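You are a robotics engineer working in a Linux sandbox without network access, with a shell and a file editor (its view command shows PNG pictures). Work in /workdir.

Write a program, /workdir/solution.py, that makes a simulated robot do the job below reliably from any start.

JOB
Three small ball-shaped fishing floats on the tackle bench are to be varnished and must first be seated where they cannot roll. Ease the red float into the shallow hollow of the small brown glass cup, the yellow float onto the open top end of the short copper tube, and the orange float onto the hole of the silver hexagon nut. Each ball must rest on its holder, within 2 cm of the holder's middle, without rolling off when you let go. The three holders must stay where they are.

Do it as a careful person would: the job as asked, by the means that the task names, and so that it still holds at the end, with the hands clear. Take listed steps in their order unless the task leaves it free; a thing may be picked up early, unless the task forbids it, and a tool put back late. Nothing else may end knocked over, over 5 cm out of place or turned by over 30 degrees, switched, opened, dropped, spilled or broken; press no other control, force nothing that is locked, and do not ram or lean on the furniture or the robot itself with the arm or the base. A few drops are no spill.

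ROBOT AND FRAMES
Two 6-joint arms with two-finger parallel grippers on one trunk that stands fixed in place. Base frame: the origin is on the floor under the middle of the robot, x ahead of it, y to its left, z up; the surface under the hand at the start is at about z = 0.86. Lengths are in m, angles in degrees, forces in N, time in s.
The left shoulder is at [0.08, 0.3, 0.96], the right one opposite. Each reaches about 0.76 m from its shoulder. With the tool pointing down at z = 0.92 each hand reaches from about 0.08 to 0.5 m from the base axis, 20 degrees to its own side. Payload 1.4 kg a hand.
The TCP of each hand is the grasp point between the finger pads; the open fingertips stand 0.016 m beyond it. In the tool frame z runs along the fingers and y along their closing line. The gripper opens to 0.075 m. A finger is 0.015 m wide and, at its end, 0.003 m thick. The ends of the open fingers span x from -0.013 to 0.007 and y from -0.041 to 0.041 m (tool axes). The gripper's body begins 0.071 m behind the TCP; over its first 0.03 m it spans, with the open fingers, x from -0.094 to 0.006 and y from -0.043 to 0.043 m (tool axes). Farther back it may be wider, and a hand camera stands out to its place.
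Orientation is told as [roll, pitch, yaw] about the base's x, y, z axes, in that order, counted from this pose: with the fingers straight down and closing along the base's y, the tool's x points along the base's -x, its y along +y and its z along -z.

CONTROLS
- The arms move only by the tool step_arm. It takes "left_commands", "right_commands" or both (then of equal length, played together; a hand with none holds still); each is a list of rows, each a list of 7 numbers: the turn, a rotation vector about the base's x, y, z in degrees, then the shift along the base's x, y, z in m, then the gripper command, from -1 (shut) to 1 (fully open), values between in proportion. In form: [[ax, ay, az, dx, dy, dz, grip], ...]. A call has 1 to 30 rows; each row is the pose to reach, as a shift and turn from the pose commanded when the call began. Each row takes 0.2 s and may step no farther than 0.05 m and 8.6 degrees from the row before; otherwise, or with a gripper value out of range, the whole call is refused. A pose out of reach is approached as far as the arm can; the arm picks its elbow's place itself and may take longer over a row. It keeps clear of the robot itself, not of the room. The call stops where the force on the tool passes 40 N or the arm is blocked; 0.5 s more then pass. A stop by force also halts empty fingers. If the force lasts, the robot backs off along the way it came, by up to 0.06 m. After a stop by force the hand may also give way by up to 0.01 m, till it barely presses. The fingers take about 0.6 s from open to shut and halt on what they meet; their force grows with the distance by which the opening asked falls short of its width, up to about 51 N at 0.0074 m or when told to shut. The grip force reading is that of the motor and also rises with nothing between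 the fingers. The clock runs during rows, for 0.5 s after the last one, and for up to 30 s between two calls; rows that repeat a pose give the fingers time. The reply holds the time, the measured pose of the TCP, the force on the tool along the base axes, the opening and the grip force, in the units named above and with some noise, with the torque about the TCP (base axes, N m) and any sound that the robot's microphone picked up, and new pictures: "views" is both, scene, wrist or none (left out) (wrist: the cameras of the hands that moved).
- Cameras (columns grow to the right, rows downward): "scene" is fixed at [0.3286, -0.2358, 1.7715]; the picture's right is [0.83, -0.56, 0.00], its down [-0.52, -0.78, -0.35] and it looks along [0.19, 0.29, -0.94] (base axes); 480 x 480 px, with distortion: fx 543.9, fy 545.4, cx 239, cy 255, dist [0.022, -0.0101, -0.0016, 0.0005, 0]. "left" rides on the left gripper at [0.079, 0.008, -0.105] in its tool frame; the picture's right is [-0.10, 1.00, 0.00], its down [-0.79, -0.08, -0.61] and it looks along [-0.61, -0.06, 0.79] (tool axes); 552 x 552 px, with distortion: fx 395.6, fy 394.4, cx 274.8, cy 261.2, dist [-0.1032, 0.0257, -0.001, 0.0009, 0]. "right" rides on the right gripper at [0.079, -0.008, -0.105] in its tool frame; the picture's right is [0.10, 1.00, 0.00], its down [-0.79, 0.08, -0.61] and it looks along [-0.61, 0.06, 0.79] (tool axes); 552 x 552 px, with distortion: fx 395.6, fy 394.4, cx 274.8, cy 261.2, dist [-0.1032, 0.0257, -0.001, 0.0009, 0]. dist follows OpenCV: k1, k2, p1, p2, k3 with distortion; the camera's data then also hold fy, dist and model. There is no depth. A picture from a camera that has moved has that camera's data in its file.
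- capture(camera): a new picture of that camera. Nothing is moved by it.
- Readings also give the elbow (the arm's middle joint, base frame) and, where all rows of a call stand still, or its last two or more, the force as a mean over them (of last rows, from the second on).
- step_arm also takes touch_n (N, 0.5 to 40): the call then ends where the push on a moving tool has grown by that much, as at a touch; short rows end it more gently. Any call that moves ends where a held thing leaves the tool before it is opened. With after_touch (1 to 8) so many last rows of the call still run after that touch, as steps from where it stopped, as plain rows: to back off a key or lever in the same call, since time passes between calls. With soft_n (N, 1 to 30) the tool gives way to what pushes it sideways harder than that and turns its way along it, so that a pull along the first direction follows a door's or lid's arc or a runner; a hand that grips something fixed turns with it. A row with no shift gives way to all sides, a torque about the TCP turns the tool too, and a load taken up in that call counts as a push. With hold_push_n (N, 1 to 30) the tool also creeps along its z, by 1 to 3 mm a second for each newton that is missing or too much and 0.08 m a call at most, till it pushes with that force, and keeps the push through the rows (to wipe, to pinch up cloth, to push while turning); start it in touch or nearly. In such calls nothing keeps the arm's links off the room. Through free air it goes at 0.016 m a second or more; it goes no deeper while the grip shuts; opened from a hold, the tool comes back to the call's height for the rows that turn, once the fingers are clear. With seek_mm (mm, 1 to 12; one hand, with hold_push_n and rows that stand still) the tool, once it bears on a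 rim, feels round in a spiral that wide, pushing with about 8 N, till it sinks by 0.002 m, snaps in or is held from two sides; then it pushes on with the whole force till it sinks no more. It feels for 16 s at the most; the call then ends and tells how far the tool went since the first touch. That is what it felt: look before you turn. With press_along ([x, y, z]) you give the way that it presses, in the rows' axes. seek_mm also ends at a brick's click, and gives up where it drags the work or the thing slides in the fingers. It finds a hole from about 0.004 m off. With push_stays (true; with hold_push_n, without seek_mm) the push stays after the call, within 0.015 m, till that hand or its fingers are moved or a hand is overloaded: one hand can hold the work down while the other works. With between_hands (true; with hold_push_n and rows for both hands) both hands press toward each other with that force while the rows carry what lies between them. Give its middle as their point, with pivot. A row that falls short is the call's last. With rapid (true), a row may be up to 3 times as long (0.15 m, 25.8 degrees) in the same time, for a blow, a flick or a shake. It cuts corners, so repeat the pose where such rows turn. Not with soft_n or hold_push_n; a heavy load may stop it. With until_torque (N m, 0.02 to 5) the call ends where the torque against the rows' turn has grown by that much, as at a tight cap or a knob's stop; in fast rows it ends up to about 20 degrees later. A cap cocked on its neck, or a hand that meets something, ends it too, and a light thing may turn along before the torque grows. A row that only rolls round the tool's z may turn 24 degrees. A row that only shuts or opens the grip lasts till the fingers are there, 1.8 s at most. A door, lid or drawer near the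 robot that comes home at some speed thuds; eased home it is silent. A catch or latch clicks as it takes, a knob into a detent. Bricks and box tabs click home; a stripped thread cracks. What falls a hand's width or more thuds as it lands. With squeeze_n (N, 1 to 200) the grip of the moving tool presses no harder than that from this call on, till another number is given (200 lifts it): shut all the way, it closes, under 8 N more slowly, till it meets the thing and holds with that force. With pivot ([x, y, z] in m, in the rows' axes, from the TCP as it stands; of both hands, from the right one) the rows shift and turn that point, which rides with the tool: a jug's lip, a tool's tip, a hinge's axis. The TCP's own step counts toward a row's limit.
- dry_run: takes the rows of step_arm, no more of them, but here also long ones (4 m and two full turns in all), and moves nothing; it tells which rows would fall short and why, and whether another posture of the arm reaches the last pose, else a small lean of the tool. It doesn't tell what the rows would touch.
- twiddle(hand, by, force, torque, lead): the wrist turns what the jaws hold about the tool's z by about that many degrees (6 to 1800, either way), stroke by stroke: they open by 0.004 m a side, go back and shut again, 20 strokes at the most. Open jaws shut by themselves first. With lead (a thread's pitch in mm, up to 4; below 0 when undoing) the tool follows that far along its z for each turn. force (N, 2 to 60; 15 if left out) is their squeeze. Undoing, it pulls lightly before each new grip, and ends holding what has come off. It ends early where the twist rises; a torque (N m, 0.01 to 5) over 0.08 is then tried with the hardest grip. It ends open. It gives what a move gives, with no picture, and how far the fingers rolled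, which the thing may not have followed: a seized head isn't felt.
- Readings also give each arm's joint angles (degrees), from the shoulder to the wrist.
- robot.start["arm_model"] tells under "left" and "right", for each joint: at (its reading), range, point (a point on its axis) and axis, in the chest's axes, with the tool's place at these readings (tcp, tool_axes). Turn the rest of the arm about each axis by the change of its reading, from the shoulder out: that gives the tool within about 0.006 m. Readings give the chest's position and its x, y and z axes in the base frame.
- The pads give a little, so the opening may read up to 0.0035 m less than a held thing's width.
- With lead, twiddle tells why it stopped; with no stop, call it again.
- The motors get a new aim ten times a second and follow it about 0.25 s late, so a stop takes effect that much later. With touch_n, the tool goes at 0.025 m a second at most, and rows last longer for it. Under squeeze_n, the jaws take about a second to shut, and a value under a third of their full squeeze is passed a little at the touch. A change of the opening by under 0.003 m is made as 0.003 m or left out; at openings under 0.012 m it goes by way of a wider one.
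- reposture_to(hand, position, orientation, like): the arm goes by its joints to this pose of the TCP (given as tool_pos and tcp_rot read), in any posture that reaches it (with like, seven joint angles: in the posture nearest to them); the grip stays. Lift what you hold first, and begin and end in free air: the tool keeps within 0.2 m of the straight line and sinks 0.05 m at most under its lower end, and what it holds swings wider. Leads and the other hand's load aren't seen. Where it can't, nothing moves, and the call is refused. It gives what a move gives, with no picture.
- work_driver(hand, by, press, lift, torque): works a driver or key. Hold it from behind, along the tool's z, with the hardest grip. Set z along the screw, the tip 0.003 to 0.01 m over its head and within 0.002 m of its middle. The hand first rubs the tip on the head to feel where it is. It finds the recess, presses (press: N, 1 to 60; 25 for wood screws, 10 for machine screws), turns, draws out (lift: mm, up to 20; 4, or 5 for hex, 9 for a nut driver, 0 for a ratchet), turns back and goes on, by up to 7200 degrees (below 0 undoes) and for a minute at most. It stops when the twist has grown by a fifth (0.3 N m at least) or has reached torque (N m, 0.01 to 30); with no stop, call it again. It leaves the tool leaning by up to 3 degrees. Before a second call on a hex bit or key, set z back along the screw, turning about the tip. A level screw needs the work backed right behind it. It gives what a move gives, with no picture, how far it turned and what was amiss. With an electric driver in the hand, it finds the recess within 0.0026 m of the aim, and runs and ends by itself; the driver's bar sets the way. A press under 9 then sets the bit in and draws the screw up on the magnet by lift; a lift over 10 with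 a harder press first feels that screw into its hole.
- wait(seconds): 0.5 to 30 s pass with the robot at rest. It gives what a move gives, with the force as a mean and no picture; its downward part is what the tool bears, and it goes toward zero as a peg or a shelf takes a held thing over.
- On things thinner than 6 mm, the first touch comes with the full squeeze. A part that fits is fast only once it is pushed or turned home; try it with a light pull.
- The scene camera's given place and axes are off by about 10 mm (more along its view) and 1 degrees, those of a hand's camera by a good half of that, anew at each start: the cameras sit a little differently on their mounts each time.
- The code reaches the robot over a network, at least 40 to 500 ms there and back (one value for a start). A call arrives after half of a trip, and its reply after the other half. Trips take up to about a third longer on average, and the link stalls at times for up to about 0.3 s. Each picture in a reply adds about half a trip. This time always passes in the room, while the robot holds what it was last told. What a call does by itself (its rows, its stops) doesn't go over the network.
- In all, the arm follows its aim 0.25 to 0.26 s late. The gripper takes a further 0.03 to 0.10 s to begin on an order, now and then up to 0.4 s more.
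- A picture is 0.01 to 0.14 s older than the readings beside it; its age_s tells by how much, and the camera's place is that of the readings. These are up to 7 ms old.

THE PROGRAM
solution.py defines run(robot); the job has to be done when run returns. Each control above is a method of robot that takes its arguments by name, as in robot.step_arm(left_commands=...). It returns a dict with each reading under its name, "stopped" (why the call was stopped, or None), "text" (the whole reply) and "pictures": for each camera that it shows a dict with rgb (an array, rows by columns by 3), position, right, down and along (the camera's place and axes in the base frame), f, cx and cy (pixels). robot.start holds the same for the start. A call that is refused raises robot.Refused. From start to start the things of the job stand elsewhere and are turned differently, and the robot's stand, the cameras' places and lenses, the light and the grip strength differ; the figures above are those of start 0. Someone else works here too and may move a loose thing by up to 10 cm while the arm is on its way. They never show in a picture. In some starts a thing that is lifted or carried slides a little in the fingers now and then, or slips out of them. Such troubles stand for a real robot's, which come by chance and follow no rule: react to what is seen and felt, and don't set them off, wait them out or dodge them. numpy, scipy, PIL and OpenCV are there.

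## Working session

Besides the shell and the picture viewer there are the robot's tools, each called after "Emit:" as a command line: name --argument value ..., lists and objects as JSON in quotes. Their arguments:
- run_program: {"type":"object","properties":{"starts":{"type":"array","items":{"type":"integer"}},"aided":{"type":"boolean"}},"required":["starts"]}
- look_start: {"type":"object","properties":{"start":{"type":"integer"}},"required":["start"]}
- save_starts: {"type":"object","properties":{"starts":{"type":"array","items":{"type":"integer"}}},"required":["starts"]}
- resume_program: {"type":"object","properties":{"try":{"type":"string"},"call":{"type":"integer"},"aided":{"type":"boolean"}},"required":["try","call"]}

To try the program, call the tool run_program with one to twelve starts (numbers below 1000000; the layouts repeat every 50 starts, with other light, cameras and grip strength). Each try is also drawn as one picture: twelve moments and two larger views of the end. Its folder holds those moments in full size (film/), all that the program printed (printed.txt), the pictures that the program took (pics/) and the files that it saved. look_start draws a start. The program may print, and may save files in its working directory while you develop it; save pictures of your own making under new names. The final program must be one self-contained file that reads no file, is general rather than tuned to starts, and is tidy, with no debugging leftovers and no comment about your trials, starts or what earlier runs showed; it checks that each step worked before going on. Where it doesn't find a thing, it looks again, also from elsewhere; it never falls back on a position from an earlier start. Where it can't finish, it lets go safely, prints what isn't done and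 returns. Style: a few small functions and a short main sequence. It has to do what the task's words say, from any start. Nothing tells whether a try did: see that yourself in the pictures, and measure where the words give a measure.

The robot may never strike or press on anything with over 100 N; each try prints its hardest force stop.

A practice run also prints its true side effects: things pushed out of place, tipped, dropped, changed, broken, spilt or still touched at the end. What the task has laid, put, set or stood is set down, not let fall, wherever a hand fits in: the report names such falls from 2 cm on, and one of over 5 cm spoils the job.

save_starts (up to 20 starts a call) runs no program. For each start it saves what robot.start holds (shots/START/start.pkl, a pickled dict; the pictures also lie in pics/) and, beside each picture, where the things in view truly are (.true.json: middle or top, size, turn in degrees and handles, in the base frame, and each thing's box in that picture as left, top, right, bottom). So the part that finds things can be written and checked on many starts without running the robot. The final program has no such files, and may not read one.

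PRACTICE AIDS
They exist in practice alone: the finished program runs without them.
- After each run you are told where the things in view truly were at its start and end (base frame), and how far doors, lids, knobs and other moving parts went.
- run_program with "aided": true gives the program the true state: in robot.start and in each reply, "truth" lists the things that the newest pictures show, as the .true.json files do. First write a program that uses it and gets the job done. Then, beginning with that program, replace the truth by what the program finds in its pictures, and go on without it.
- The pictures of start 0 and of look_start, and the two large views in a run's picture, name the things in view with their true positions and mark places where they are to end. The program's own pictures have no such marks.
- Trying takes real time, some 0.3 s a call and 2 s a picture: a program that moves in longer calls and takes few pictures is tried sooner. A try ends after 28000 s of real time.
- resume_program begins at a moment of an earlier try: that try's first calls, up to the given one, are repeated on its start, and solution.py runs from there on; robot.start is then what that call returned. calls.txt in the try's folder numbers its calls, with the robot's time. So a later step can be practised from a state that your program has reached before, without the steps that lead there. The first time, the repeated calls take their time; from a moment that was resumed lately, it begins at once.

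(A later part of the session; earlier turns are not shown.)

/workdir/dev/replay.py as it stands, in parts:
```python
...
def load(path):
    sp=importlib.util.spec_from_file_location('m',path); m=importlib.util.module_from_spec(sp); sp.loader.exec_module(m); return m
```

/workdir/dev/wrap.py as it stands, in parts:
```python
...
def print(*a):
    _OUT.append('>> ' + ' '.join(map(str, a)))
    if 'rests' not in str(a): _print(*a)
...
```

```bash
cd /workdir && cat > dev/p4.py <<'E'
# per placement: truth before/after release; and event list
import sys,glob,pickle,numpy as np
from scipy.spatial.transform import Rotation as R
np.set_printoptions(precision=1,suppress=True,linewidth=220,formatter={'float':lambda v:'%4.1f'%v})
H={'cup':('caster cup',.888),'tube':('copper coupler',.910),'nut':('hex nut',.886)}
A=[]; V='-v' in sys.argv
for pat in [a for a in sys.argv[1:] if a!='-v']:
  for f in sorted(glob.glob(f'/workdir/runs/{pat}/log.pkl')):
    L=pickle.load(open(f,'rb')); name=f.split('/')[-2][4:]; T0={}
    for tag,d in L:
        for t in d.get('truth',[]):
            if 'centre' in t: T0.setdefault(t['name'],np.array(t['centre']))
    for i,(tag,d) in enumerate(L):
        for t in d.get('truth',[]):
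            if 'centre' in t: T0[t['name']]=np.array(t['centre'])
        if 'seat_float/let_go' in tag and 'still' not in L[i+1][0] and 'let_go' not in L[i+1][0]:
            h=d['hand']; k=max(j for j in range(i) if 'close_in' in L[j][0]); p=L[k][1]; tcp=np.array(p[h+'_tool_pos'])
            hol=min(H,key=lambda n:np.linalg.norm((T0[H[n][0]]-tcp)[:2])); c=T0[H[hol][0]].copy(); c[2]=H[hol][1]
            ax=R.from_euler('xyz',p[h+'_tcp_rot'],degrees=True).as_matrix()@np.diag([-1,1,-1.])
            o=ax[:,2]*[1,1,0]; o/=np.linalg.norm(o); B=np.array([o,np.cross([0,0,1],o),[0,0,1]])
            def bob(d):
                t=min((t for t in d['truth'] if t['name']=='bobber'),key=lambda t:np.linalg.norm(np.array(t['centre'])-c)); return B@(np.array(t['centre'])-c)*1000,t['tilt']
            a,ta=bob(p); b,tb=bob(d); miss=B@(tcp-p['state']['aim'])*1000
            legs=sum('close_in' in L[j][0] for j in range(k-6,k+1))
            A.append(np.r_[a,miss,b])
            if V or np.hypot(*b[:2])>5 or abs(a[2])>3: print(name.ljust(8),i,h[0],hol.ljust(4),'lean %.0f'%np.degrees(np.arccos(-ax[2,2])),'legs',legs,'miss',miss,'held',a,'tilt',ta,'creep',B@(np.array(d[h+'_tool_pos'])-tcp)*1000,'end',b,tb)
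A=np.array(A); print(len(A),'held|miss|end mean',A.mean(0),'sd',A.std(0))
E
python dev/p4.py '013_*' -v; grep -h -B1 -A1 "still$\|/still " runs/013_start1/out.txt | grep -v "^ " | cut -c1-130 | head -40; grep -v "skew\|survey" runs/013_start3/out.txt | sed -n '/plan yellow/,/plan orange/p' | grep -v "locate\|hold" | cut -c1-150
```

```text
start1   32 l cup  lean 36 legs 6 miss [ 3.0  1.3 -0.7] held [ 4.3  1.2  0.0] tilt 0 creep [-1.6 -0.6 -3.5] end [ 4.3  1.2  0.0] 0
start1   54 l tube lean 37 legs 5 miss [ 1.0  1.0 -0.3] held [ 2.9  2.1  1.0] tilt 2 creep [ 1.6 -0.1 -0.2] end [ 2.0  1.1  0.0] 0
start1   78 r nut  lean 38 legs 5 miss [ 1.3  1.2  1.7] held [ 0.4  0.9  0.0] tilt 1 creep [ 0.6 -0.3  0.2] end [ 0.4  0.9  0.0] 0
start3   25 r cup  lean 45 legs 6 miss [ 3.6 -0.2 -0.4] held [ 3.9 -0.6  0.0] tilt 0 creep [-1.7 -0.2 -3.6] end [ 3.9 -0.6  0.0] 0
start3   76 l tube lean 50 legs 5 miss [-1.3 -0.1 -2.7] held [-3.1 -0.5 -1.0] tilt 90 creep [-0.1 -0.7  0.9] end [-3.0  0.4 -1.0] 90
start3   99 r nut  lean 45 legs 5 miss [ 2.2 -0.3  1.8] held [ 1.0 -0.2  2.0] tilt 3 creep [-0.2 -0.8  0.3] end [ 1.0 -0.2  0.0] 0
6 held|miss|end mean [ 1.6  0.5  0.3  1.6  0.5 -0.1  1.4  0.4 -0.2] sd [ 2.5  1.0  0.9  1.6  0.7  1.5  2.4  0.7  0.4]
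21 pick_up/still l [0.3704, 0.1294, 0.8768] miss [0. 0. 0.] w0.058 F[-2.4, 2.6, 0.3] 
22 pick_up/still/set_fingers l [0.3704, 0.1294, 0.8769] miss [0.  0.  0.1] w0.031 F[-2.7, 1.5, 0.7] 
--
30 seat_float/close_in l [0.6203, 0.0889, 0.8909] miss [ 3.1 -1.  -0.7] w0.030 F[5.8, -0.8, 1.5] 
31 seat_float/let_go/still l [0.6203, 0.0889, 0.8909] miss [0. 0. 0.] w0.030 F[5.0, -1.1, 1.5] 
32 seat_float/let_go/still/set_fingers l [0.6187, 0.0895, 0.8874] miss [-1.6  0.6 -3.5] w0.052 F[5.1, -0.4, 1.2] 
--
43 pick_up/still l [0.5169, 0.0899, 0.8776] miss [0. 0. 0.] w0.057 F[-4.5, 1.6, 1.2] 
44 pick_up/still/set_fingers l [0.5182, 0.0893, 0.8778] miss [ 1.3 -0.6  0.2] w0.030 F[-3.7, 1.6, -0.3] 
--
52 seat_float/close_in l [0.6628, 0.29, 0.9126] miss [ 1.   1.  -0.3] w0.030 F[-8.0, 1.2, -1.5] 
53 seat_float/let_go/still l [0.6628, 0.29, 0.9126] miss [0. 0. 0.] w0.030 F[-8.9, 1.6, -0.6] 
54 seat_float/let_go/still/set_fingers l [0.6644, 0.2899, 0.9124] miss [ 1.6 -0.1 -0.2] w0.052 F[-7.6, 0.3, -1.5] 
--
67 pick_up/still r [0.4767, -0.1386, 0.8897] miss [0. 0. 0.] w0.058 F[0.7, -0.2, 1.7] 
68 pick_up/still/set_fingers r [0.4768, -0.1392, 0.8891] miss [ 0.1 -0.6 -0.6] w0.031 F[0.1, -0.5, 1.3] 
--
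76 seat_float/close_in r [0.5699, -0.0407, 0.9003] miss [0.6 1.7 1.7] w0.031 F[-5.8, -2.0, -0.1] 
77 seat_float/let_go/still r [0.5699, -0.0407, 0.9003] miss [0. 0. 0.] w0.031 F[-6.7, -2.8, 0.1] 
78 seat_float/let_go/still/set_fingers r [0.5706, -0.0407, 0.9005] miss [0.7 0.  0.2] w0.053 F[-3.2, -1.1, 0.2] 
    plan yellow cost 4.8 left (h-36 l46) (h-9 l48)
30 stand_off l [0.3714, 0.0708, 0.9584] miss [-1.6  1.4 -4.2] w0.075 F[-3.9, 2.3, -1.4] 
    plan yellow cost 2.0 left (h-37 l44) (h-10 l46)
31 stand_off l [0.3736, 0.063, 0.9639] miss [ 0.2 -1.7 -2.9] w0.075 F[-1.6, -1.2, -2.4] 
32 pick_up/close_in l [0.399, 0.0488, 0.9525] miss [-1.7  0.8  4.9] w0.058 F[-6.2, 2.8, -1.6] 
33 pick_up/close_in l [0.4227, 0.0314, 0.9164] miss [-1.2 -0.1  0.7] w0.058 F[-4.0, 2.1, 0.7] 
34 pick_up/close_in l [0.4358, 0.0218, 0.9007] miss [ 0.3 -0.4  0.7] w0.058 F[-4.4, 1.6, 0.5] 
35 pick_up/close_in l [0.4421, 0.0175, 0.8916] miss [-0.1  0.3 -0.3] w0.058 F[-4.3, 2.3, 0.6] 
36 pick_up/close_in l [0.4457, 0.0145, 0.8875] miss [-0.2  0.2  0.8] w0.058 F[-3.9, 2.2, 0.2] 
37 pick_up/still l [0.4457, 0.0145, 0.8875] miss [0. 0. 0.] w0.058 F[-3.4, 2.1, 0.6] 
38 pick_up/still/set_fingers l [0.4479, 0.0127, 0.8883] miss [ 2.2 -1.8  0.8] w0.032 F[-4.1, 1.7, 0.0] 
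39 pick_up/rise l [0.4536, 0.0092, 0.9597] miss [  1.5  -0.4 -10.6] w0.032 F[-0.4, 0.1, -2.5] 
40 seat_float/stand_off l [0.5478, 0.126, 0.9965] miss [-68.1 -81.5  -5.8] w0.000 F[-3.6, 0.7, -1.5] stopped in row 7 (left hand): the held thing left
>> Setback: the yellow float slipped out of the fingers
41 withdraw/clear_away/let_go/still l [0.5476, 0.1256, 0.9966] miss [-0.2 -0.4  0.1] w0.000 F[0.5, 0.0, 0.4] 
42 withdraw/clear_away/let_go/still/set_fingers l [0.5476, 0.1256, 0.9966] miss [0. 0. 0.] w0.052 F[-0.2, -0.6, -0.5] 
43 withdraw/clear_away/park l [0.2914, 0.4275, 0.9896] miss [ 1.4 -2.5 -0.4] w0.075 F[-4.5, -3.4, -3.7] 
    plan yellow cost 5.1 left (h-38 l46) (h11 l48)
45 stand_off l [0.3763, 0.0594, 0.9695] miss [-4.2  6.4 -1.1] w0.075 F[-2.4, 3.8, -1.1] 
    plan yellow cost 4.9 left (h-48 l46) (h10 l48)
46 stand_off l [0.3919, 0.0597, 0.9709] miss [ 1.8 -3.6  1.5] w0.075 F[-2.8, 1.4, -3.5] 
47 pick_up/close_in l [0.4129, 0.0447, 0.9488] miss [-0.8  3.5 -2.4] w0.060 F[-6.3, 4.0, -1.6] 
48 pick_up/close_in l [0.4324, 0.0194, 0.9205] miss [0.1 0.1 1.5] w0.057 F[-2.5, 1.8, 1.7] 
49 pick_up/close_in l [0.4402, 0.006, 0.9021] miss [-1.9 -0.7  0.8] w0.057 F[-5.2, 4.7, 1.1] 
50 pick_up/close_in l [0.4484, 0.0004, 0.8914] miss [ 0.1 -0.1 -0.6] w0.057 F[-2.9, 2.6, 0.8] 
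51 pick_up/close_in l [0.4513, -0.0021, 0.8862] miss [-0.1  0.9 -0.6] w0.057 F[-2.7, 3.2, 0.8] 
52 pick_up/still l [0.4513, -0.0021, 0.8862] miss [0. 0. 0.] w0.057 F[-2.2, 3.2, 0.4] 
53 pick_up/still/set_fingers l [0.4544, -0.0038, 0.8889] miss [ 3.1 -1.7  2.7] w0.032 F[-1.6, 0.8, 1.7] 
54 pick_up/rise l [0.4581, -0.0069, 0.9592] miss [ -0.2  -0.1 -11.1] w0.010 F[-0.5, 0.3, -1.6] stopped in row 6 (left hand): the held thing left the t
>> Setback: the yellow float slipped out of the fingers
55 withdraw/clear_away/let_go/still l [0.4583, -0.0067, 0.9591] miss [ 0.2  0.2 -0.1] w0.000 F[-0.3, -0.3, -0.7] 
56 withdraw/clear_away/let_go/still/set_fingers l [0.4585, -0.0065, 0.9591] miss [0.2 0.2 0. ] w0.052 F[1.3, 0.6, -0.2] 
57 withdraw/clear_away/park l [0.2891, 0.4284, 0.9899] miss [-0.9 -1.6 -0.1] w0.075 F[-1.9, -2.2, -2.0] 
    plan yellow cost 7.5 left (h-29 l46) (h10 l48)
59 stand_off l [0.3747, 0.0269, 0.9685] miss [-3.7  4.9 -2. ] w0.075 F[-2.3, 4.0, -2.0] 
    plan yellow cost 6.6 left (h-29 l46) (h10 l50)
60 stand_off l [0.3897, 0.0098, 0.9641] miss [ 1.  -0.6  1.5] w0.075 F[-1.9, 3.0, -0.7] 
61 pick_up/close_in l [0.4076, -0.0007, 0.9483] miss [-1.8 -2.8  0.9] w0.060 F[-5.3, 5.7, -2.6] 
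62 pick_up/close_in l [0.4366, -0.008, 0.9156] miss [ 1.1  2.3 -0.4] w0.057 F[-3.7, 1.8, 0.4] 
63 pick_up/close_in l [0.4496, -0.0162, 0.9009] miss [ 0.6 -0.8  0.9] w0.057 F[-3.8, 1.7, -0.5] 
64 pick_up/close_in l [0.4558, -0.0189, 0.891] miss [-0.3  0.3 -0.2] w0.057 F[-4.2, 3.3, 0.8] 
65 pick_up/close_in l [0.4609, -0.0219, 0.8863] miss [ 0.7 -0.4  0.3] w0.057 F[-4.8, 2.7, 0.5] 
66 pick_up/still l [0.4609, -0.0219, 0.8863] miss [0. 0. 0.] w0.057 F[-4.0, 3.0, 0.0] 
67 pick_up/still/set_fingers l [0.4628, -0.0239, 0.8874] miss [ 1.9 -2.   1.1] w0.032 F[-2.4, 0.7, 0.3] 
68 pick_up/rise l [0.4662, -0.0266, 0.9629] miss [-0.5  0.4 -7.3] w0.032 F[2.4, -2.5, -0.2] 
69 seat_float/stand_off l [0.6054, 0.1733, 1.0104] miss [-1.4 -2.1  9.2] w0.032 F[-6.4, 2.0, -2.4] 
70 seat_float/close_in l [0.6513, 0.1876, 0.9865] miss [0.4 1.3 1.8] w0.032 F[-10.5, 2.8, -4.0] 
71 seat_float/close_in l [0.6769, 0.1927, 0.9505] miss [-1.6  0.7 -2.3] w0.032 F[-9.0, 2.3, -2.2] 
72 seat_float/close_in l [0.6951, 0.1925, 0.9392] miss [ 3.1 -2.2  3.6] w0.032 F[-9.1, 1.8, -2.3] 
73 seat_float/close_in l [0.6987, 0.197, 0.9291] miss [0.1 0.7 1.8] w0.032 F[-5.4, 1.8, -0.3] 
74 seat_float/close_in l [0.7018, 0.197, 0.9194] miss [-1.2 -0.3 -2.7] w0.032 F[-16.4, 2.6, -1.8] 
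75 seat_float/let_go/still l [0.7018, 0.197, 0.9197] miss [0.  0.  0.3] w0.032 F[-8.1, 1.3, -0.6] 
76 seat_float/let_go/still/set_fingers l [0.7018, 0.1963, 0.9203] miss [ 0.  -0.7  0.6] w0.054 F[-3.2, 0.1, -0.5] 
77 withdraw/clear_away/rise l [0.7041, 0.1968, 0.9736] miss [  1.9   0.6 -18.8] w0.054 F[2.3, -1.4, -0.4] 
78 withdraw/clear_away/rise l [0.7039, 0.1948, 0.9923] miss [ 0.5 -2.1 -0.1] w0.054 F[-10.0, 2.3, -5.5] 
79 withdraw/clear_away/park l [0.2915, 0.4343, 1.002] miss [ 1.5  4.3 12. ] w0.075 F[1.7, 1.3, 0.6] 
    plan orange cost 3.3 right (h16 l44) (h11 l46)
```

```bash
cd /workdir && wc -l dev/main.py && sed -n 1,330p dev/main.py
```

```text
762 dev/main.py
"""Seats the red, yellow and orange floats on the glass cup, the copper tube and the hexagon nut.

The scene camera tells roughly where things stand. The hand camera then guides each grasp and each
seating by fitting the things' outlines, so the arm's own errors drop out. After every attempt the
scene camera shows what is seated and what is left to do.
"""
import cv2
import numpy as np
from scipy.optimize import linear_sum_assignment
from scipy.spatial.transform import Rotation

HOLDER = {"red": "cup", "yellow": "tube", "orange": "nut"}
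ATTEMPTS = 6

UP = np.array([0.0, 0.0, 1.0])
FLAT = np.array([1.0, 1.0, 0.0])
BENCH_Z = 0.86
# Height of a float's middle and of a holder's top above its foot, and the things' radii.
HEIGHT = {"float": 0.016, "cup": 0.012, "tube": 0.034, "nut": 0.010}
RADIUS = {"float": 0.017, "cup": 0.020, "tube": 0.012, "nut": 0.012}

SHOULDER = {"left": np.array([0.06, 0.3, 0.96]), "right": np.array([0.06, -0.3, 0.96])}
FINGERS_DOWN = np.diag([-1.0, 1.0, -1.0])
FULL_OPENING = 0.075
SQUEEZE = 12
# In the tool frame: where a float is grasped, an open fingertip, and balls (x, y, z, radius) that
# cover the hand camera, its line of sight, the float, the fingers and the gripper's body.
GRASP = np.array([0.0, 0.0, 0.008])
FINGERTIP = np.array([0.006, 0.0395, 0.016])
HAND = np.array([[0.079, 0, -0.105, 0.024], [0.04, 0, -0.11, 0.012], [0.051, 0, -0.065, 0.004],
                 [0.028, 0, -0.032, 0.004], [0, 0, 0.008, 0.012]]
                + [[0, side * y, z, r] for side in (1, -1)
                   for y, z, r in ((0.03, 0.008, 0.007), (0.037, -0.03, 0.012), (0.048, -0.075, 0.012),
                                   (0.08, -0.11, 0.012))])

# Ranges of log brightness, log red/green and log green/blue, each counted from the bench's own.
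COLOURS = {
    "red": [(-2.2, 0.3), (0.6, 2.0), (-0.5, 0.3)],
    "yellow": [(-1.8, 0.6), (-0.3, 0.14), (0.45, 2.0)],
    "orange": [(-1.8, 0.4), (0.2, 0.62), (0.55, 2.0)],
    "pale": [(-1.0, 1.2), (-0.45, 0.02), (-0.8, -0.1)],
    "brown": [(-1.5, -0.3), (0.1, 0.55), (0.08, 0.7)],
    "dim": [(-1.5, -0.15), (-0.12, 0.55), (-0.35, 0.7)],
    "copper": [(-1.3, 0.1), (0.17, 0.62), (0.0, 0.8)],
    "bore": [(-2.5, -1.0), (-0.2, 0.7), (-0.6, 0.5)],
    "bare": [(-0.7, 0.6), (-0.22, 0.16), (-0.17, 0.4)],
}
# How much each colour speaks for or against a thing.
TINTS = {
    "red": {"red": 1, "pale": 0.7, "yellow": -1, "orange": -1},
    "yellow": {"yellow": 1, "pale": 0.7, "red": -1, "orange": -1},
    "orange": {"orange": 1, "pale": 0.7, "red": -1, "yellow": -1},
    "cup": {"brown": 0.5, "dim": 0.5},
    "tube": {"copper": 1, "bore": 0.7},
    "nut": {"pale": 1},
}


class Setback(Exception):
    """A step did not work; the attempt is given up and the bench looked at anew."""


class Unseen(Setback):
    """A thing is not where it was looked for."""


def unit(v):
    return v / np.linalg.norm(v)


def apart(a, b):
    """Distance as seen from above."""
    return np.linalg.norm((a - b)[..., :2], axis=-1)


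def kind(name):
    return "float" if name in HOLDER else name


def label(name):
    return f"the {name} float" if name in HOLDER else f"the {name}"


# ---------------------------------------------------------------- seeing

def lathe(parts, sides=24, tilt=0, turn=0):
    """Corner points of convex turned parts, each given as rings (radius, height) in mm."""
    a = np.arange(sides) * 2 * np.pi / sides
    pose = Rotation.from_euler("yz", (tilt, turn), degrees=True)
    return [pose.apply(np.vstack([np.c_[r * np.cos(a), r * np.sin(a), np.full(sides, z)] for r, z in rings])) / 1000
            for rings in parts]


def make_models():
    """For each kind of thing, a few rough models and the exact ones in every way it can stand."""
    body = [(8, -16.1), (14.7, -9.7), (17.45, 0), (14.6, 10.3), (4.1, 17.5)]
    parts = [body, [(17.45, 0)], [(4.1, 17.5), (4.1, 23.7)]]
    floats = [lathe(parts), lathe(parts, tilt=180)] + [lathe(parts, tilt=90, turn=t) for t in range(0, 360, 15)]
    ball = lathe([[(16.8 * np.cos(a), 16.8 * np.sin(a)) for a in np.linspace(-1.5, 1.5, 13)]])
    cup = [lathe([[(19.1, -11.5), (20.7, 0)]])]
    cups = [lathe([[(19.4, -11.8), (21, 0)], [(21, 0)]], sides=12, turn=t) for t in range(0, 30, 5)]
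    tube = [lathe([[(11.6, -34), (11.6, 0)], [(8.6, 0)]])]
    nuts = [lathe([[(12.1, -10), (12.1, 0)], [(5.7, 0)]], sides=6, turn=t) for t in range(0, 60, 5)]
    return {"float": ([ball, floats[0]], floats), "cup": (cup, cups), "tube": (tube, tube), "nut": (nuts[::4], nuts)}


MODELS = make_models()


def stem(model):
    """The way that a float's stem points."""
    return unit(model[-1].mean(0))


def sample(image, pixels):
    flat = np.float32(pixels).reshape(-1, pixels.shape[-2], 2)
    return cv2.remap(image, flat, None, cv2.INTER_LINEAR).reshape(pixels.shape[:-1] + (-1,))


def edge_field(rgb):
    """Colour edges as vectors at twice their angle, evened out so that faint ones count too."""
    r, g, b = cv2.GaussianBlur(np.float32(rgb), (0, 0), 1.0).transpose(2, 0, 1)
    gy, gx = np.gradient(np.dstack([(r + g + b) / 3, r - 1.3 * g, g - 1.45 * b]), axis=(0, 1))
    energy = (gx * gx + gy * gy).sum(2)
    level = cv2.GaussianBlur(energy, (0, 0), 2.5) + 3 * np.median(energy) + 1e-3
    return np.dstack([(gx * gx - gy * gy).sum(2), 2 * (gx * gy).sum(2)]) / level[..., None]


def along_outline(corners, spans, count):
    """Evenly spaced points on a chain of straight sides, and the side that each lies on."""
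    lengths = np.linalg.norm(spans, axis=1)
    ends = np.cumsum(lengths)
    at = (np.arange(count) + 0.5) / count * ends[-1]
    k = np.searchsorted(ends, at)
    return corners[k] + spans[k] * (1 - (ends[k] - at) / lengths[k])[:, None], spans[k]


def find_fingertips(grey):
    """Pixels of the two tips of the dark, open fingers."""
    finger, behind = np.percentile(grey[400:440], 18), np.percentile(grey[100:330], 60)
    dark = cv2.morphologyEx(np.uint8(grey < 0.6 * finger + 0.4 * behind), cv2.MORPH_OPEN, np.ones((3, 3)))
    labels = cv2.connectedComponents(dark)[1]
    rows, columns = np.nonzero(np.isin(labels, labels[400][dark[400] > 0]))
    tips = []
    for side in (abs(columns - 165) < 75, abs(columns - 385) < 75):
        if not side.any():
            return None
        top = rows[side].min()
        tips.append([columns[side & (rows <= top + 4)].mean(), top])
    return np.array(tips)


class View:
    """A picture with its camera, in which things are found by their outline and colour."""

    def __init__(self, picture):
        self.eye = np.array(picture["position"], float)
        self.axes = np.array([picture["right"], picture["down"], picture["along"]])
        self.lens = np.array([[picture["f"], 0, picture["cx"]], [0, picture["fy"], picture["cy"]], [0, 0, 1]])
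        self.distortion = np.array(picture["dist"], float)
        self.edges = edge_field(picture["rgb"])
        r, g, b = np.log(cv2.GaussianBlur(np.float32(picture["rgb"]), (0, 0), 0.7) + 12).transpose(2, 0, 1)
        self.tones = np.dstack([(r + g + b) / 3, r - g, g - b])
        self.tones -= self.bench_tone()
        self.fields = {}

    def project(self, points):
        local = (np.reshape(points, (-1, 3)) - self.eye) @ self.axes.T
        local[:, 2] = np.maximum(local[:, 2], 0.7 * np.hypot(local[:, 0], local[:, 1]) + 1e-6)
        pixels = cv2.projectPoints(local, np.zeros(3), np.zeros(3), self.lens, self.distortion)[0]
        return pixels.reshape(np.shape(points)[:-1] + (2,))

    def rays(self, pixels):
        flat = cv2.undistortPoints(np.float64(pixels).reshape(-1, 1, 2), self.lens, self.distortion)[:, 0]
        return (np.c_[flat, np.ones(len(flat))] @ self.axes).reshape(np.shape(pixels)[:-1] + (3,))

    def depth(self, spot):
        return max((spot - self.eye) @ self.axes[2], 0.08)

    def at_height(self, spot, z):
        """The point at height z on the line of sight to spot."""
        ray = spot - self.eye
        return self.eye + ray * (z - self.eye[2]) / np.minimum(ray[..., 2:], -1e-6)

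    def bench_tone(self):
        rows, columns = np.mgrid[4:self.tones.shape[0]:8, 4:self.tones.shape[1]:8].reshape(2, -1)
        x, y, _ = self.at_height(self.eye + self.rays(np.c_[columns, rows]), BENCH_Z).T
        tones = self.tones[rows, columns]
        wood = (tones[:, 0] > 3.9) & (tones[:, 1] + tones[:, 2] > 0.3) & (x > 0.36) & (x < 0.8) & (abs(y) < 0.35)
        return np.median(tones[wood] if wood.sum() > 50 else tones, axis=0)

    def match(self, colour, tones):
        low, high = np.float32(COLOURS[colour]).T
        return np.clip(np.minimum(tones - low, high - tones).min(-1) / 0.12 + 0.5, 0, 1)

    def shows(self, colour, points):
        """How well the colour is seen at each of the points, from 0 to 1."""
        pixels = self.project(points)
        inside = ((pixels > 0) & (pixels < self.tones.shape[1::-1])).all(-1)
        return self.match(colour, sample(self.tones, pixels)) * inside

    def field(self, name):
        if name not in self.fields:
            tint = sum(weight * self.match(colour, self.tones) for colour, weight in TINTS[name].items())
            self.fields[name] = np.float32(np.dstack([self.edges, np.minimum(tint, 1)]))
        return self.fields[name]

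    def stencil(self, model, spot, count=72):
        """Pixels and weights that ask for edges on the outline, and for the colour inside but not outside."""
        hulls = [cv2.convexHull(np.float32(self.project(spot + part)))[:, 0] for part in model]
        sides = [np.roll(hull, -1, 0) - hull for hull in hulls]
        outline, direction = along_outline(np.vstack(hulls), np.vstack(sides), count)
        rim = along_outline(hulls[0], sides[0], 12)[0]
        pixels = np.vstack([outline] + [rim.mean(0) + size * (rim - rim.mean(0)) for size in (0.45, 0.8, 1.35)])
        angle = 2 * np.arctan2(direction[:, 1], direction[:, 0])
        weights = np.zeros((len(pixels), 3), np.float32)
        weights[:count, :2] = -np.c_[np.cos(angle), np.sin(angle)] / count
        weights[count:, 2] = np.repeat([0.5, 0.5, -1], 12) / 12
        return pixels, weights.ravel()

    def search(self, name, models, spot, reach, step, scales, guess=0, doubt=np.inf):
        """Best (score, place, model) within reach pixels of spot; places far from guess count less."""
        grid = np.arange(-reach, reach + step / 2, step)
        shifts = np.float32(np.dstack(np.meshgrid(grid, grid)).reshape(-1, 2))
        anchor = self.project(spot)
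        rays = self.rays(anchor + shifts) * self.depth(spot)
        best = (-np.inf,)
        for model in models:
            pixels, weights = self.stencil(model, spot)
            for scale in scales:
                found = sample(self.field(name), np.float32(anchor + scale * (pixels - anchor)) + shifts[:, None])
                places = self.eye + rays / scale
                scores = found.reshape(len(shifts), -1) @ weights - 0.3 * ((places - guess) ** 2).sum(1) / doubt ** 2
                if scores.max() > best[0]:
                    best = scores.max(), places[scores.argmax()], model
        return best

    def painted_like(self, models, spot):
        """That one of a float's models which has the painted half on the side where it is seen."""
        ball = MODELS["float"][0][0][0]
        facing = ball[ball @ unit(self.eye - spot) > 0.005]
        paint = np.clip(sample(self.tones, self.project(spot + facing))[:, 1:].sum(1) - 0.05, -0.25, 0.25)
        return max(models, key=lambda model: paint @ np.tanh(facing @ stem(model) / 0.002))

    def locate(self, name, guess, doubt, model=None):
        """Score, place and model of a thing within about doubt of guess; its distance comes from its size."""
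        angle = doubt / self.depth(guess)
        span = min(angle, 0.28)
        scales = np.exp(np.linspace(-span, span, 2 * int(span / 0.025) + 3))
        rough, exact = MODELS[kind(name)] if model is None else ([model], [model])
        _, spot, _ = self.search(name, rough, guess, self.lens[0, 0] * angle, 1.5, scales, guess, doubt)
        if name in HOLDER:
            exact = [self.painted_like(exact, spot)]
        _, spot, model = self.search(name, exact, spot, 5, 1, np.linspace(0.92, 1.08, 9), guess, doubt)
        return self.search(name, [model], spot, 1.5, 0.3, np.linspace(0.976, 1.024, 13), guess, doubt)

    def levelling(self, name, spot, model):
        """The turn of the camera that makes a thing look as level as it stands."""
        ahead = unit((spot - self.eye) * FLAT)
        turn = np.eye(3)
        for axis in (np.cross(UP, ahead), ahead):
            turns = Rotation.from_rotvec(np.outer(np.arange(-7.5, 8, 1.5), axis), degrees=True)
            scores = np.array([self.search(name, [[part @ turn @ tilt for part in model]], spot, 4, 0.8,
                                           np.linspace(0.92, 1.08, 13))[0] for tilt in turns.as_matrix()])
            turn = turn @ turns.mean(np.exp((scores - scores.max()) / 0.025)).as_matrix()
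        return turn

    def sweep(self, name, scales):
        """(score, place) of whatever on the bench looks like the thing; standing on bare wood adds to it."""
        ring = lathe([[(33, 0)]])[0]
        model = MODELS[kind(name)][0][:1]
        hits = []
        for x, y in np.mgrid[0.3:0.82:0.05, -0.5:0.52:0.05].reshape(2, -1).T:
            tile = np.array([x, y, BENCH_Z + HEIGHT[kind(name)]])
            reach = self.lens[0, 0] * 0.028 / self.depth(tile)
            if (abs(self.project(tile) - self.lens[:2, 2]) > self.lens[:2, 2] + reach).any():
                continue
            score, spot, _ = self.search(name, model, tile, reach, min(reach / 16, 2), scales)
            if score > 0.6:
                score, spot, _ = self.search(name, model, spot, 1.5, 0.5, (0.95, 1, 1.05))
                hits.append((score + 0.8 * self.shows("bare", spot + ring).mean(), spot))
        return hits


# ---------------------------------------------------------------- moving

def tool_axes(heading, lean):
    """The tool's axes with the fingers leaning from straight down toward the heading (degrees)."""
    return Rotation.from_euler("yz", (-lean, heading), degrees=True).as_matrix() @ FINGERS_DOWN


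def slope(axes):
    """The way in: forward and down, along which no joint has to turn back."""
    return unit(0.9 * unit(axes[:, 2] * FLAT) - UP)


class Arm:
    """One arm with its gripper and hand camera."""

    def __init__(self, robot, hand):
        self.robot, self.hand = robot, hand
        self.side = np.sign(SHOULDER[hand][1])
        self.opening = FULL_OPENING
        self.parked = False
        # The float in the fingers: its colour, middle and model in the tool frame, and where it came from.
        self.colour, self.hold, self.model, self.origin = None, GRASP, None, None
        # What the pictures tell of the true turn of the tool and the true place of its camera.
        self.skew, self.mount, self.brightest = np.eye(3), np.zeros(3), 0
        self.read(robot.start)
        self.look()

    def read(self, reply):
        self.reply = reply
        self.tcp = np.array(reply[self.hand + "_tool_pos"])
        turn = Rotation.from_euler("xyz", reply[self.hand + "_tcp_rot"], degrees=True).as_matrix()
        self.axes = turn @ FINGERS_DOWN @ self.skew
        self.width = reply[self.hand + "_grip_width"]

    def move(self, tcp, axes=None, step=0.03, settle=1, **options):
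        """Goes in a straight line by what is still missing, so the joints' sag drops out."""
        shift = tcp - self.tcp
        turn = np.zeros(3) if axes is None else Rotation.from_matrix(axes @ self.axes.T).as_rotvec(degrees=True)
        count = min(int(max(np.linalg.norm(shift) / step, np.linalg.norm(turn) / 6)) + 1, 30 - settle)
        grip = 2 * self.opening / FULL_OPENING - 1
        rows = [(np.r_[turn, shift] * min(k / count, 1)).tolist() + [grip] for k in range(1, count + settle + 1)]
        self.parked = False
        try:
            self.read(self.robot.step_arm(**{self.hand + "_commands": rows}, **options))
        except self.robot.Refused as refusal:
            raise Setback(f"a move of the {self.hand} arm was refused: {refusal}")
```

```bash
cd /workdir && sed -n 330,760p dev/main.py
```

```text
            raise Setback(f"a move of the {self.hand} arm was refused: {refusal}")
        if self.colour and (self.width < 0.02 or "left the tool" in str(self.reply["stopped"])):
            colour, self.colour, self.hold = self.colour, None, GRASP
            raise Setback(f"{label(colour)} slipped out of the fingers")
        if self.reply["stopped"]:
            raise Setback(f"the {self.hand} arm was {self.reply['stopped']}")

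    def set_fingers(self, opening):
        self.opening = min(opening, FULL_OPENING)
        self.move(self.tcp, settle=5, squeeze_n=SQUEEZE)

    def rise(self, z):
        """Lifts by the shoulder alone, which neither dips nor drags the hand."""
        for _ in range(2):
            if z > self.tcp[2] + 0.012:
                out = self.tcp - SHOULDER[self.hand]
                angle = (z - self.tcp[2]) / np.linalg.norm(out)
                swing = Rotation.from_rotvec(unit(np.cross(out, UP)) * angle).as_matrix()
                self.move(SHOULDER[self.hand] + swing @ out, swing @ self.axes, 0.02)

    def park(self, **options):
        self.opening = FULL_OPENING
        self.move(SHOULDER[self.hand] + [0.23, self.side * 0.13, 0.03], tool_axes(self.side * 30, 10), 0.045, **options)
        self.parked = True

    def look(self):
        """The hand camera's view that came with the last move."""
        picture = self.reply["pictures"][self.hand]
        view = View(picture)
        turn = self.axes @ self.skew @ self.axes.T
        view.eye, view.axes = self.tcp + turn @ (view.eye - self.tcp), view.axes @ turn.T
        if self.width > FULL_OPENING - 0.002:
            self.align_camera(view, picture["rgb"])
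        view.eye += self.axes @ self.mount
        return view

    def align_camera(self, view, rgb):
        """Works out how the camera sits on its mount from where it sees the open fingertips."""
        self.brightest = np.maximum(self.brightest, cv2.GaussianBlur(np.float32(rgb), (0, 0), 1).mean(2))
        tips = find_fingertips(self.brightest)
        if tips is None:
            return
        a, b = (ray / np.hypot(ray[0], ray[2]) for ray in view.rays(tips) @ self.axes)
        eye = FINGERTIP * [1, 0, 1] - (a + b) * FINGERTIP[1] / max(b[1] - a[1], 0.1)
        mount = eye - (view.eye - self.tcp) @ self.axes
        if abs(unit(b - a)[1]) > 0.997 and np.linalg.norm(mount) < 0.027:
            self.mount = mount

    def see(self, name, guess, doubt, least, known=None):
        """Place and model of a thing near guess; how level it looks corrects the tool's turn."""
        view = self.look()
        score, spot, model = view.locate(name, guess, doubt, known)
        if score < least:
            raise Unseen(f"the {self.hand} hand's camera does not see {label(name)}")
        if name in HOLDER and stem(model)[2] < 0.9:
            return spot, model
        turn = view.levelling(name, spot, model)
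        skew = self.skew @ self.axes.T @ turn @ self.axes
        if Rotation.from_matrix(skew).magnitude() < np.radians(11):
            self.skew, spot = skew, self.tcp + turn @ (spot - self.tcp)
            self.read(self.reply)
        return self.look().locate(name, spot, 0.015, known)[1:]

    def track_float(self):
        """Follows the float's sliding in the fingers; its distance from the camera is trusted less."""
        view, expected = self.look(), self.tcp + self.axes @ self.hold
        score, spot, _ = view.locate(self.colour, expected, 0.014, [part @ self.axes.T for part in self.model])
        if score > 0.8:
            change, sight = spot - expected, unit(spot - view.eye)
            self.hold = self.hold + (change - 0.6 * sight * (change @ sight)) @ self.axes


# ---------------------------------------------------------------- knowing the bench

def assign(hits):
    """Shares the places out among the things so that they fit best together: {name: place}."""
    sites, table = [], np.zeros((len(hits), len(TINTS)))
    places = {}
    for score, name, place, site in sorted(hits, key=lambda hit: -hit[0]):
        row = next((k for k, other in enumerate(sites) if apart(site, other) < 0.022), len(sites))
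        if row == len(sites):
            sites.append(site)
        if (row, name) not in places:
            places[row, name] = place
            table[row, list(TINTS).index(name)] = score
    pairs = zip(*linear_sum_assignment(table, maximize=True))
    return {list(TINTS)[column]: places[row, list(TINTS)[column]] for row, column in pairs if table[row, column] > 0}


class Bench:
    """Where things stand as the scene camera tells it, and the shift from there to the arms' reckoning."""

    def __init__(self, robot):
        self.robot = robot
        self.places = {}
        self.stems = dict.fromkeys(HOLDER, UP)
        self.seated = set()
        self.refuted = []
        self.clutter = np.zeros((0, 3))
        self.shift = np.zeros(3)
        self.registered = False

    def where(self, name):
        return self.places[name] + self.shift

    def seat(self, colour):
        return self.places[HOLDER[colour]] + HEIGHT["float"] * UP

    def merit(self, name, score, place):
        """A hit's score beyond the least, with what is known of that place already."""
        stayed = name in self.places and apart(place, self.places[name]) < 0.02
        refuted = sum(other == name and apart(place, spot) < 0.02 for other, spot in self.refuted)
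        return score - (2.1 if name in HOLDER else 1.75) + 0.2 * stayed - 0.4 * refuted - 0.5 * (abs(place[1]) > 0.38)

    def survey(self):
        view = View(self.robot.capture(camera="scene")["pictures"]["scene"])
        hits = []
        for name in TINTS:
            for score, spot in view.sweep(name, (1,)):
                place = view.at_height(spot, BENCH_Z + HEIGHT[kind(name)])
                hits.append((self.merit(name, score, place), name, place, view.at_height(spot, BENCH_Z + 0.02)))
        found = assign([hit for hit in hits if hit[0] > 0])
        for colour, holder in HOLDER.items():
            self.note(view, colour, found.get(colour), found.get(holder))
        self.map_clutter(view)

    def note(self, view, colour, place, holder_place):
        """Records a float and its holder, and whether the one rests on the other."""
        holder = HOLDER[colour]
        if place is None and holder_place is None and colour in self.seated:
            return
        self.seated.discard(colour)
        self.places.pop(colour, None)
        if place is not None:
            self.places[colour] = place
            if holder in self.places:
                top = self.places[holder]
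                on_top = apart(view.at_height(place, top[2] + HEIGHT["float"]), top) < 0.013
                if on_top and view.shows("bore", top[None])[0] < 0.5:
                    self.seated.add(colour)
                    return
        if holder_place is not None:
            self.places[holder] = holder_place

    def map_clutter(self, view):
        """Marks what is not bare wood, but for the job's things and the floor in front of the bench."""
        grid = np.moveaxis(np.mgrid[0.33:0.8:0.01, -0.45:0.45:0.01, BENCH_Z + 0.008:BENCH_Z + 0.009][..., 0], 0, -1)
        covered = view.shows("bare", grid) < 0.2
        covered[:np.argmax(covered[:, 25:65].mean(1) < 0.3) + 2] = False
        for place in self.places.values():
            covered &= apart(grid, view.at_height(place, BENCH_Z + 0.008)) > 0.032
        self.clutter = grid[covered]

    def register(self, name, spot):
        """Takes a hand camera's sighting as the measure of the shift, unless the thing has been moved."""
        if self.registered and apart(spot, self.where(name)) > 0.035:
            self.registered = False
            raise Setback(f"{label(name)} is not where it was")
        self.shift, self.registered = spot - self.places[name], True

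    def refute(self, name):
        self.refuted.append((name, self.places.pop(name)))
        self.registered = False

    def obstacles(self, *spared):
        """Upright cylinders (x, y, radius, top) for everything but the spared things."""
        rows = [[*place[:2], 0.004, BENCH_Z + 0.02] for place in self.clutter]
        for name in self.places.keys() - set(spared):
            place = self.seat(name) if name in self.seated and HOLDER[name] in self.places else self.places[name]
            rows.append([*place[:2], RADIUS[kind(name)], place[2] + (0.022 if name in HOLDER else 0)])
        return np.array(rows + [[0, 0, 0, BENCH_Z]])

    def ceiling(self):
        """The height at which the hand passes over all small things."""
        return self.obstacles()[:, 3].max() + self.shift[2] + 0.055


def search_with_hands(arms, bench, name):
    """Looks over the bench with the hand cameras for a thing that the scene camera does not show."""
    for arm in arms:
        for heading in (-40 * arm.side, 5 * arm.side):
            axes = tool_axes(heading, 28)
            arm.move(SHOULDER[arm.hand] + 0.28 * unit(axes[:, 2] * FLAT) + 0.06 * UP, axes, 0.04, views="wrist")
            view = arm.look()
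            for _, spot in sorted(view.sweep(name, np.linspace(0.82, 1.18, 10)), key=lambda hit: -hit[0])[:4]:
                score, spot, _ = view.locate(name, spot, 0.03)
                place = (spot - bench.shift) * FLAT + (BENCH_Z + HEIGHT[kind(name)]) * UP
                taken = any(apart(place, other) < 0.03 for other in bench.places.values())
                if score > 1.5 and abs(spot[2] - place[2]) < 0.04 and not taken:
                    bench.places[name] = place
                    return arm.park()
        arm.park()
    raise Setback(f"{label(name)} is nowhere to be seen")


# ---------------------------------------------------------------- planning

def stretch(hand, tcp, axes):
    """Distance from shoulder to wrist; the arm is straight at 0.516 m."""
    wrist = tcp + axes @ [-0.0436, 0, -0.1665] - SHOULDER[hand]
    out = unit(wrist * FLAT)
    return np.linalg.norm(wrist - 0.074 * unit(out * (axes[:, 2] @ out) + UP * axes[2, 2]) - 0.02 * out)


def clearance(tcp, axes, obstacles):
    """The least gap from the hand to the obstacles on the way in."""
    points = np.vstack([tcp + HAND[:, :3] @ axes.T - gap * slope(axes) for gap in (0, 0.02, 0.04, 0.07)])
    aside = apart(points[:, None], obstacles[:, :3]) - obstacles[:, 2]
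    above = points[:, None, 2] - obstacles[:, 3]
    gaps = np.hypot(np.maximum(aside, 0), np.maximum(above, 0)) + np.minimum(np.maximum(aside, above), 0)
    return (gaps.min(1) - np.tile(HAND[:, 3], 4)).min()


def postures(arm, bench, place, obstacles, tried):
    """(cost, lean, tool axes) of the ways in which the arm can hold a float at that place."""
    out = place + bench.shift - SHOULDER[arm.hand]
    distances = apart(obstacles[:, :3], place)
    near = obstacles[distances < distances.min() + 0.25]
    ways = []
    for lean in range(24, 63, 2):
        for swing in range(-50, 51, 10):
            axes = tool_axes(np.degrees(np.arctan2(out[1], out[0])) + swing, lean)
            tcp = place - axes @ GRASP
            reach = stretch(arm.hand, tcp + bench.shift, axes @ arm.skew.T)
            under_camera = tcp[2] + axes[2] @ HAND[0, :3] - HAND[0, 3] - BENCH_Z
            if reach < 0.513 and under_camera > -0.003:
                gap = min(clearance(tcp, axes, near), under_camera)
                cost = ((max(0, 0.02 - gap) / 0.006) ** 2 + (max(0, reach - 0.49) / 0.012) ** 2 + (swing / 30) ** 2
                        + ((lean - 34) / 15) ** 2 + 3 * sum(other[:, 2] @ axes[:, 2] > 0.985 for other in tried))
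                ways.append((cost, lean, axes))
    return ways


def best_transfer(arms, bench, colour, goal, tried):
    """The cheapest (cost, arm, axes to pick, axes to put down).

    A float that lies on its side is gripped along or across its stem; equal leans keep any float level.
    """
    best = (np.inf, None, None, None)
    for arm in arms:
        puts = postures(arm, bench, goal, bench.obstacles(colour, HOLDER[colour]), tried)
        picks = postures(arm, bench, bench.places[colour], bench.obstacles(colour), tried) if puts else []
        for pick_cost, pick_lean, pick in picks:
            pick_cost += 40 * ((bench.stems[colour] @ pick[:, 1]) * np.cross(bench.stems[colour], pick[:, 1])[2]) ** 2
            for put_cost, put_lean, put in puts:
                cost = pick_cost + put_cost + ((pick_lean - put_lean) / 3) ** 2
                if cost < best[0]:
                    best = cost, arm, pick, put
    return best


def free_place(bench):
    """The place in the middle of the bench, where both arms reach, that is farthest from other things."""
    places = np.mgrid[0.43:0.5:0.02, -0.1:0.11:0.02, BENCH_Z + HEIGHT["float"]:BENCH_Z + 0.02].reshape(3, -1).T
    return places[apart(places[:, None], bench.obstacles()[:, :3]).min(1).argmax()]


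def plan(arms, bench, colour, tried):
    """(arm, axes to pick, axes to put down, stopover); a stopover hands the float over to the other arm."""
    cost, *direct = best_transfer(arms, bench, colour, bench.seat(colour), tried)
    if cost > 30:
        stopover = free_place(bench)
        relay_cost, *relay = best_transfer(arms, bench, colour, stopover, tried)
        if relay_cost + 25 < cost and apart(stopover, bench.places[colour]) > 0.12:
            return *relay, stopover
    if cost == np.inf:
        raise Setback(f"{label(colour)} or its holder is out of reach")
    return *direct, None


# ---------------------------------------------------------------- steps

def stand_off(arm, bench, spot, axes):
    """Brings the hand behind and above spot, from where its camera sees it."""
    back = 0.06 + 0.002 * (np.degrees(np.arccos(-axes[2, 2])) - 30)
    tcp = spot - axes @ arm.hold - back * unit(axes[:, 2] * FLAT) + 0.08 * UP
    tcp[2] = max(tcp[2], bench.ceiling())
    arm.move(tcp, axes, 0.025 if arm.colour else 0.04, views="wrist")


def sight(arm, bench, name):
    """Finds a thing with the hand camera near where the scene camera showed it."""
    try:
        return arm.see(name, bench.where(name), 0.055, 1.2)
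    except Unseen:
        bench.refute(name)
        raise


def veered(way, spot, hand):
    """The way in, made slant enough for the arm's first joint to take up its play."""
    aside = unit(np.cross(UP, spot - SHOULDER[hand]))
    return way + aside * np.copysign(max(0, 0.16 - abs(way @ aside)), way @ aside)


def close_in(arm, name, spot, axes, above=0, known=None):
    """Steps down the slope, aiming anew each time, till the grasp point is that far above the thing."""
    def missing():
        return spot + above - arm.axes @ arm.hold - arm.tcp

    way = veered(slope(axes), spot, arm.hand) if arm.colour else slope(axes)
    for gap, turn, doubt, least in ((0.085, axes, 0.03, 1.0), (0.042, None, 0.018, 1.0), (0.019, None, 0.011, 0.7)):
        arm.move(arm.tcp + missing() - gap * way, turn, 0.015, views="wrist")
        spot, _ = arm.see(name, spot, doubt, least, known)
        if arm.colour:
            arm.track_float()
    if np.linalg.norm(missing() - gap * way) > 0.015:
        raise Setback(f"the {arm.hand} hand did not line up with {label(name)}")
    arm.move(arm.tcp + missing() - 0.007 * way, step=0.01, views="wrist")
    if arm.colour:
        arm.track_float()
    for _ in range(2):
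        arm.move(arm.tcp + missing(), step=0.005, views="wrist")
        if np.linalg.norm(missing()) < 0.003:
            break
    if np.linalg.norm(missing()) > 0.008:
        raise Setback(f"the {arm.hand} hand did not get to {label(name)}")
    return spot


def pick_up(arm, bench, colour, spot, model, axes):
    """Grasps the float and lifts it; returns which way is up for it, in the tool frame."""
    arm.opening = 0.058
    spot, _ = arm.see(colour, close_in(arm, colour, spot, axes, known=model), 0.012, 0.8, model)
    if np.linalg.norm(spot - arm.tcp - arm.axes @ GRASP) > 0.011:
        raise Setback(f"{label(colour)} is not between the fingers")
    bench.register(colour, spot)
    arm.set_fingers(0)
    if not 0.024 < arm.width < 0.038:
        raise Setback(f"the fingers have no square grip on {label(colour)}")
    arm.colour, arm.origin = colour, (spot, axes)
    arm.hold, arm.model = (spot - arm.tcp) @ arm.axes * [1, 0, 1], [part @ arm.axes for part in model]
    up = UP @ arm.axes
    arm.rise(bench.ceiling())
    return up


def let_go(arm):
    arm.colour, arm.hold = None, GRASP
    arm.set_fingers(max(arm.width + 0.022, 0.052))


def seat_float(arm, bench, axes, up):
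    """Carries the float to its holder, eases its foot onto the holder's middle and lets go."""
    colour, holder, up = arm.colour, HOLDER[arm.colour], axes @ up
    stand_off(arm, bench, bench.seat(colour) + bench.shift, axes)
    spot, _ = sight(arm, bench, holder)
    close_in(arm, holder, spot, axes, HEIGHT["float"] * up + RADIUS["nut"] * apart(up, UP) * UP)
    let_go(arm)
    bench.places[colour] = bench.seat(colour)
    bench.seated.add(colour)


def set_down(arm, bench, spot, axes):
    """Stands the float on the bare bench."""
    arm.rise(bench.ceiling())
    stand_off(arm, bench, spot, axes)
    for gap in (0.085, 0.04, 0.015, 0.005, 0):
        arm.move(spot - arm.axes @ arm.hold - gap * slope(axes), step=0.012)
    let_go(arm)


def clear_away(arm, bench):
    """Opens the hand and takes it up and out of the way."""
    if arm.opening < 0.04:
        let_go(arm)
    if not arm.parked:
        arm.rise(bench.ceiling())
        arm.park()


def worked(step, *arguments):
    try:
        step(*arguments)
        return True
    except Setback as setback:
        print(f"Setback: {setback}")
        return False


def withdraw(arm, bench):
    """Puts back what the hand still holds and clears it away."""
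    for _ in range(2):
        if arm.colour:
            worked(set_down, arm, bench, *arm.origin)
    any(worked(clear_away, arm, bench) for _ in range(3))


def wake(arm):
    """Takes the arm out of the scene camera's view; on the way its own camera learns the fingertips."""
    arm.move(arm.tcp + 0.09 * UP, views="wrist")
    arm.look()
    arm.park(views="wrist")
    arm.look()


def transfer(arms, bench, colour, tried):
    """One attempt to bring a float to its holder; the plan is made again after the first close look."""
    for name in (colour, HOLDER[colour]):
        if name not in bench.places:
            search_with_hands(arms, bench, name)
    for _ in range(2):
        arm, pick, put, stopover = plan(arms, bench, colour, tried)
        withdraw(arms[1 - arms.index(arm)], bench)
        stand_off(arm, bench, bench.where(colour), pick)
        spot, model = sight(arm, bench, colour)
        bench.register(colour, spot)
        bench.stems[colour] = stem(model)
    tried.append(pick)
    up = pick_up(arm, bench, colour, spot, model, pick)
    tried[-1] = put
    if stopover is None:
        seat_float(arm, bench, put, up)
    else:
        set_down(arm, bench, stopover + bench.shift, put)


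def run(robot):
    arms, bench = [Arm(robot, hand) for hand in SHOULDER], Bench(robot)
    for arm in arms:
        worked(wake, arm)
    attempts, tried = dict.fromkeys(HOLDER, 0), {colour: [] for colour in HOLDER}
    while True:
        bench.survey()
        colour = next((c for c in HOLDER if c not in bench.seated and attempts[c] < ATTEMPTS), None)
        if colour is None:
            break
        attempts[colour] += 1
        worked(transfer, arms, bench, colour, tried[colour])
        for arm in arms:
            withdraw(arm, bench)
```

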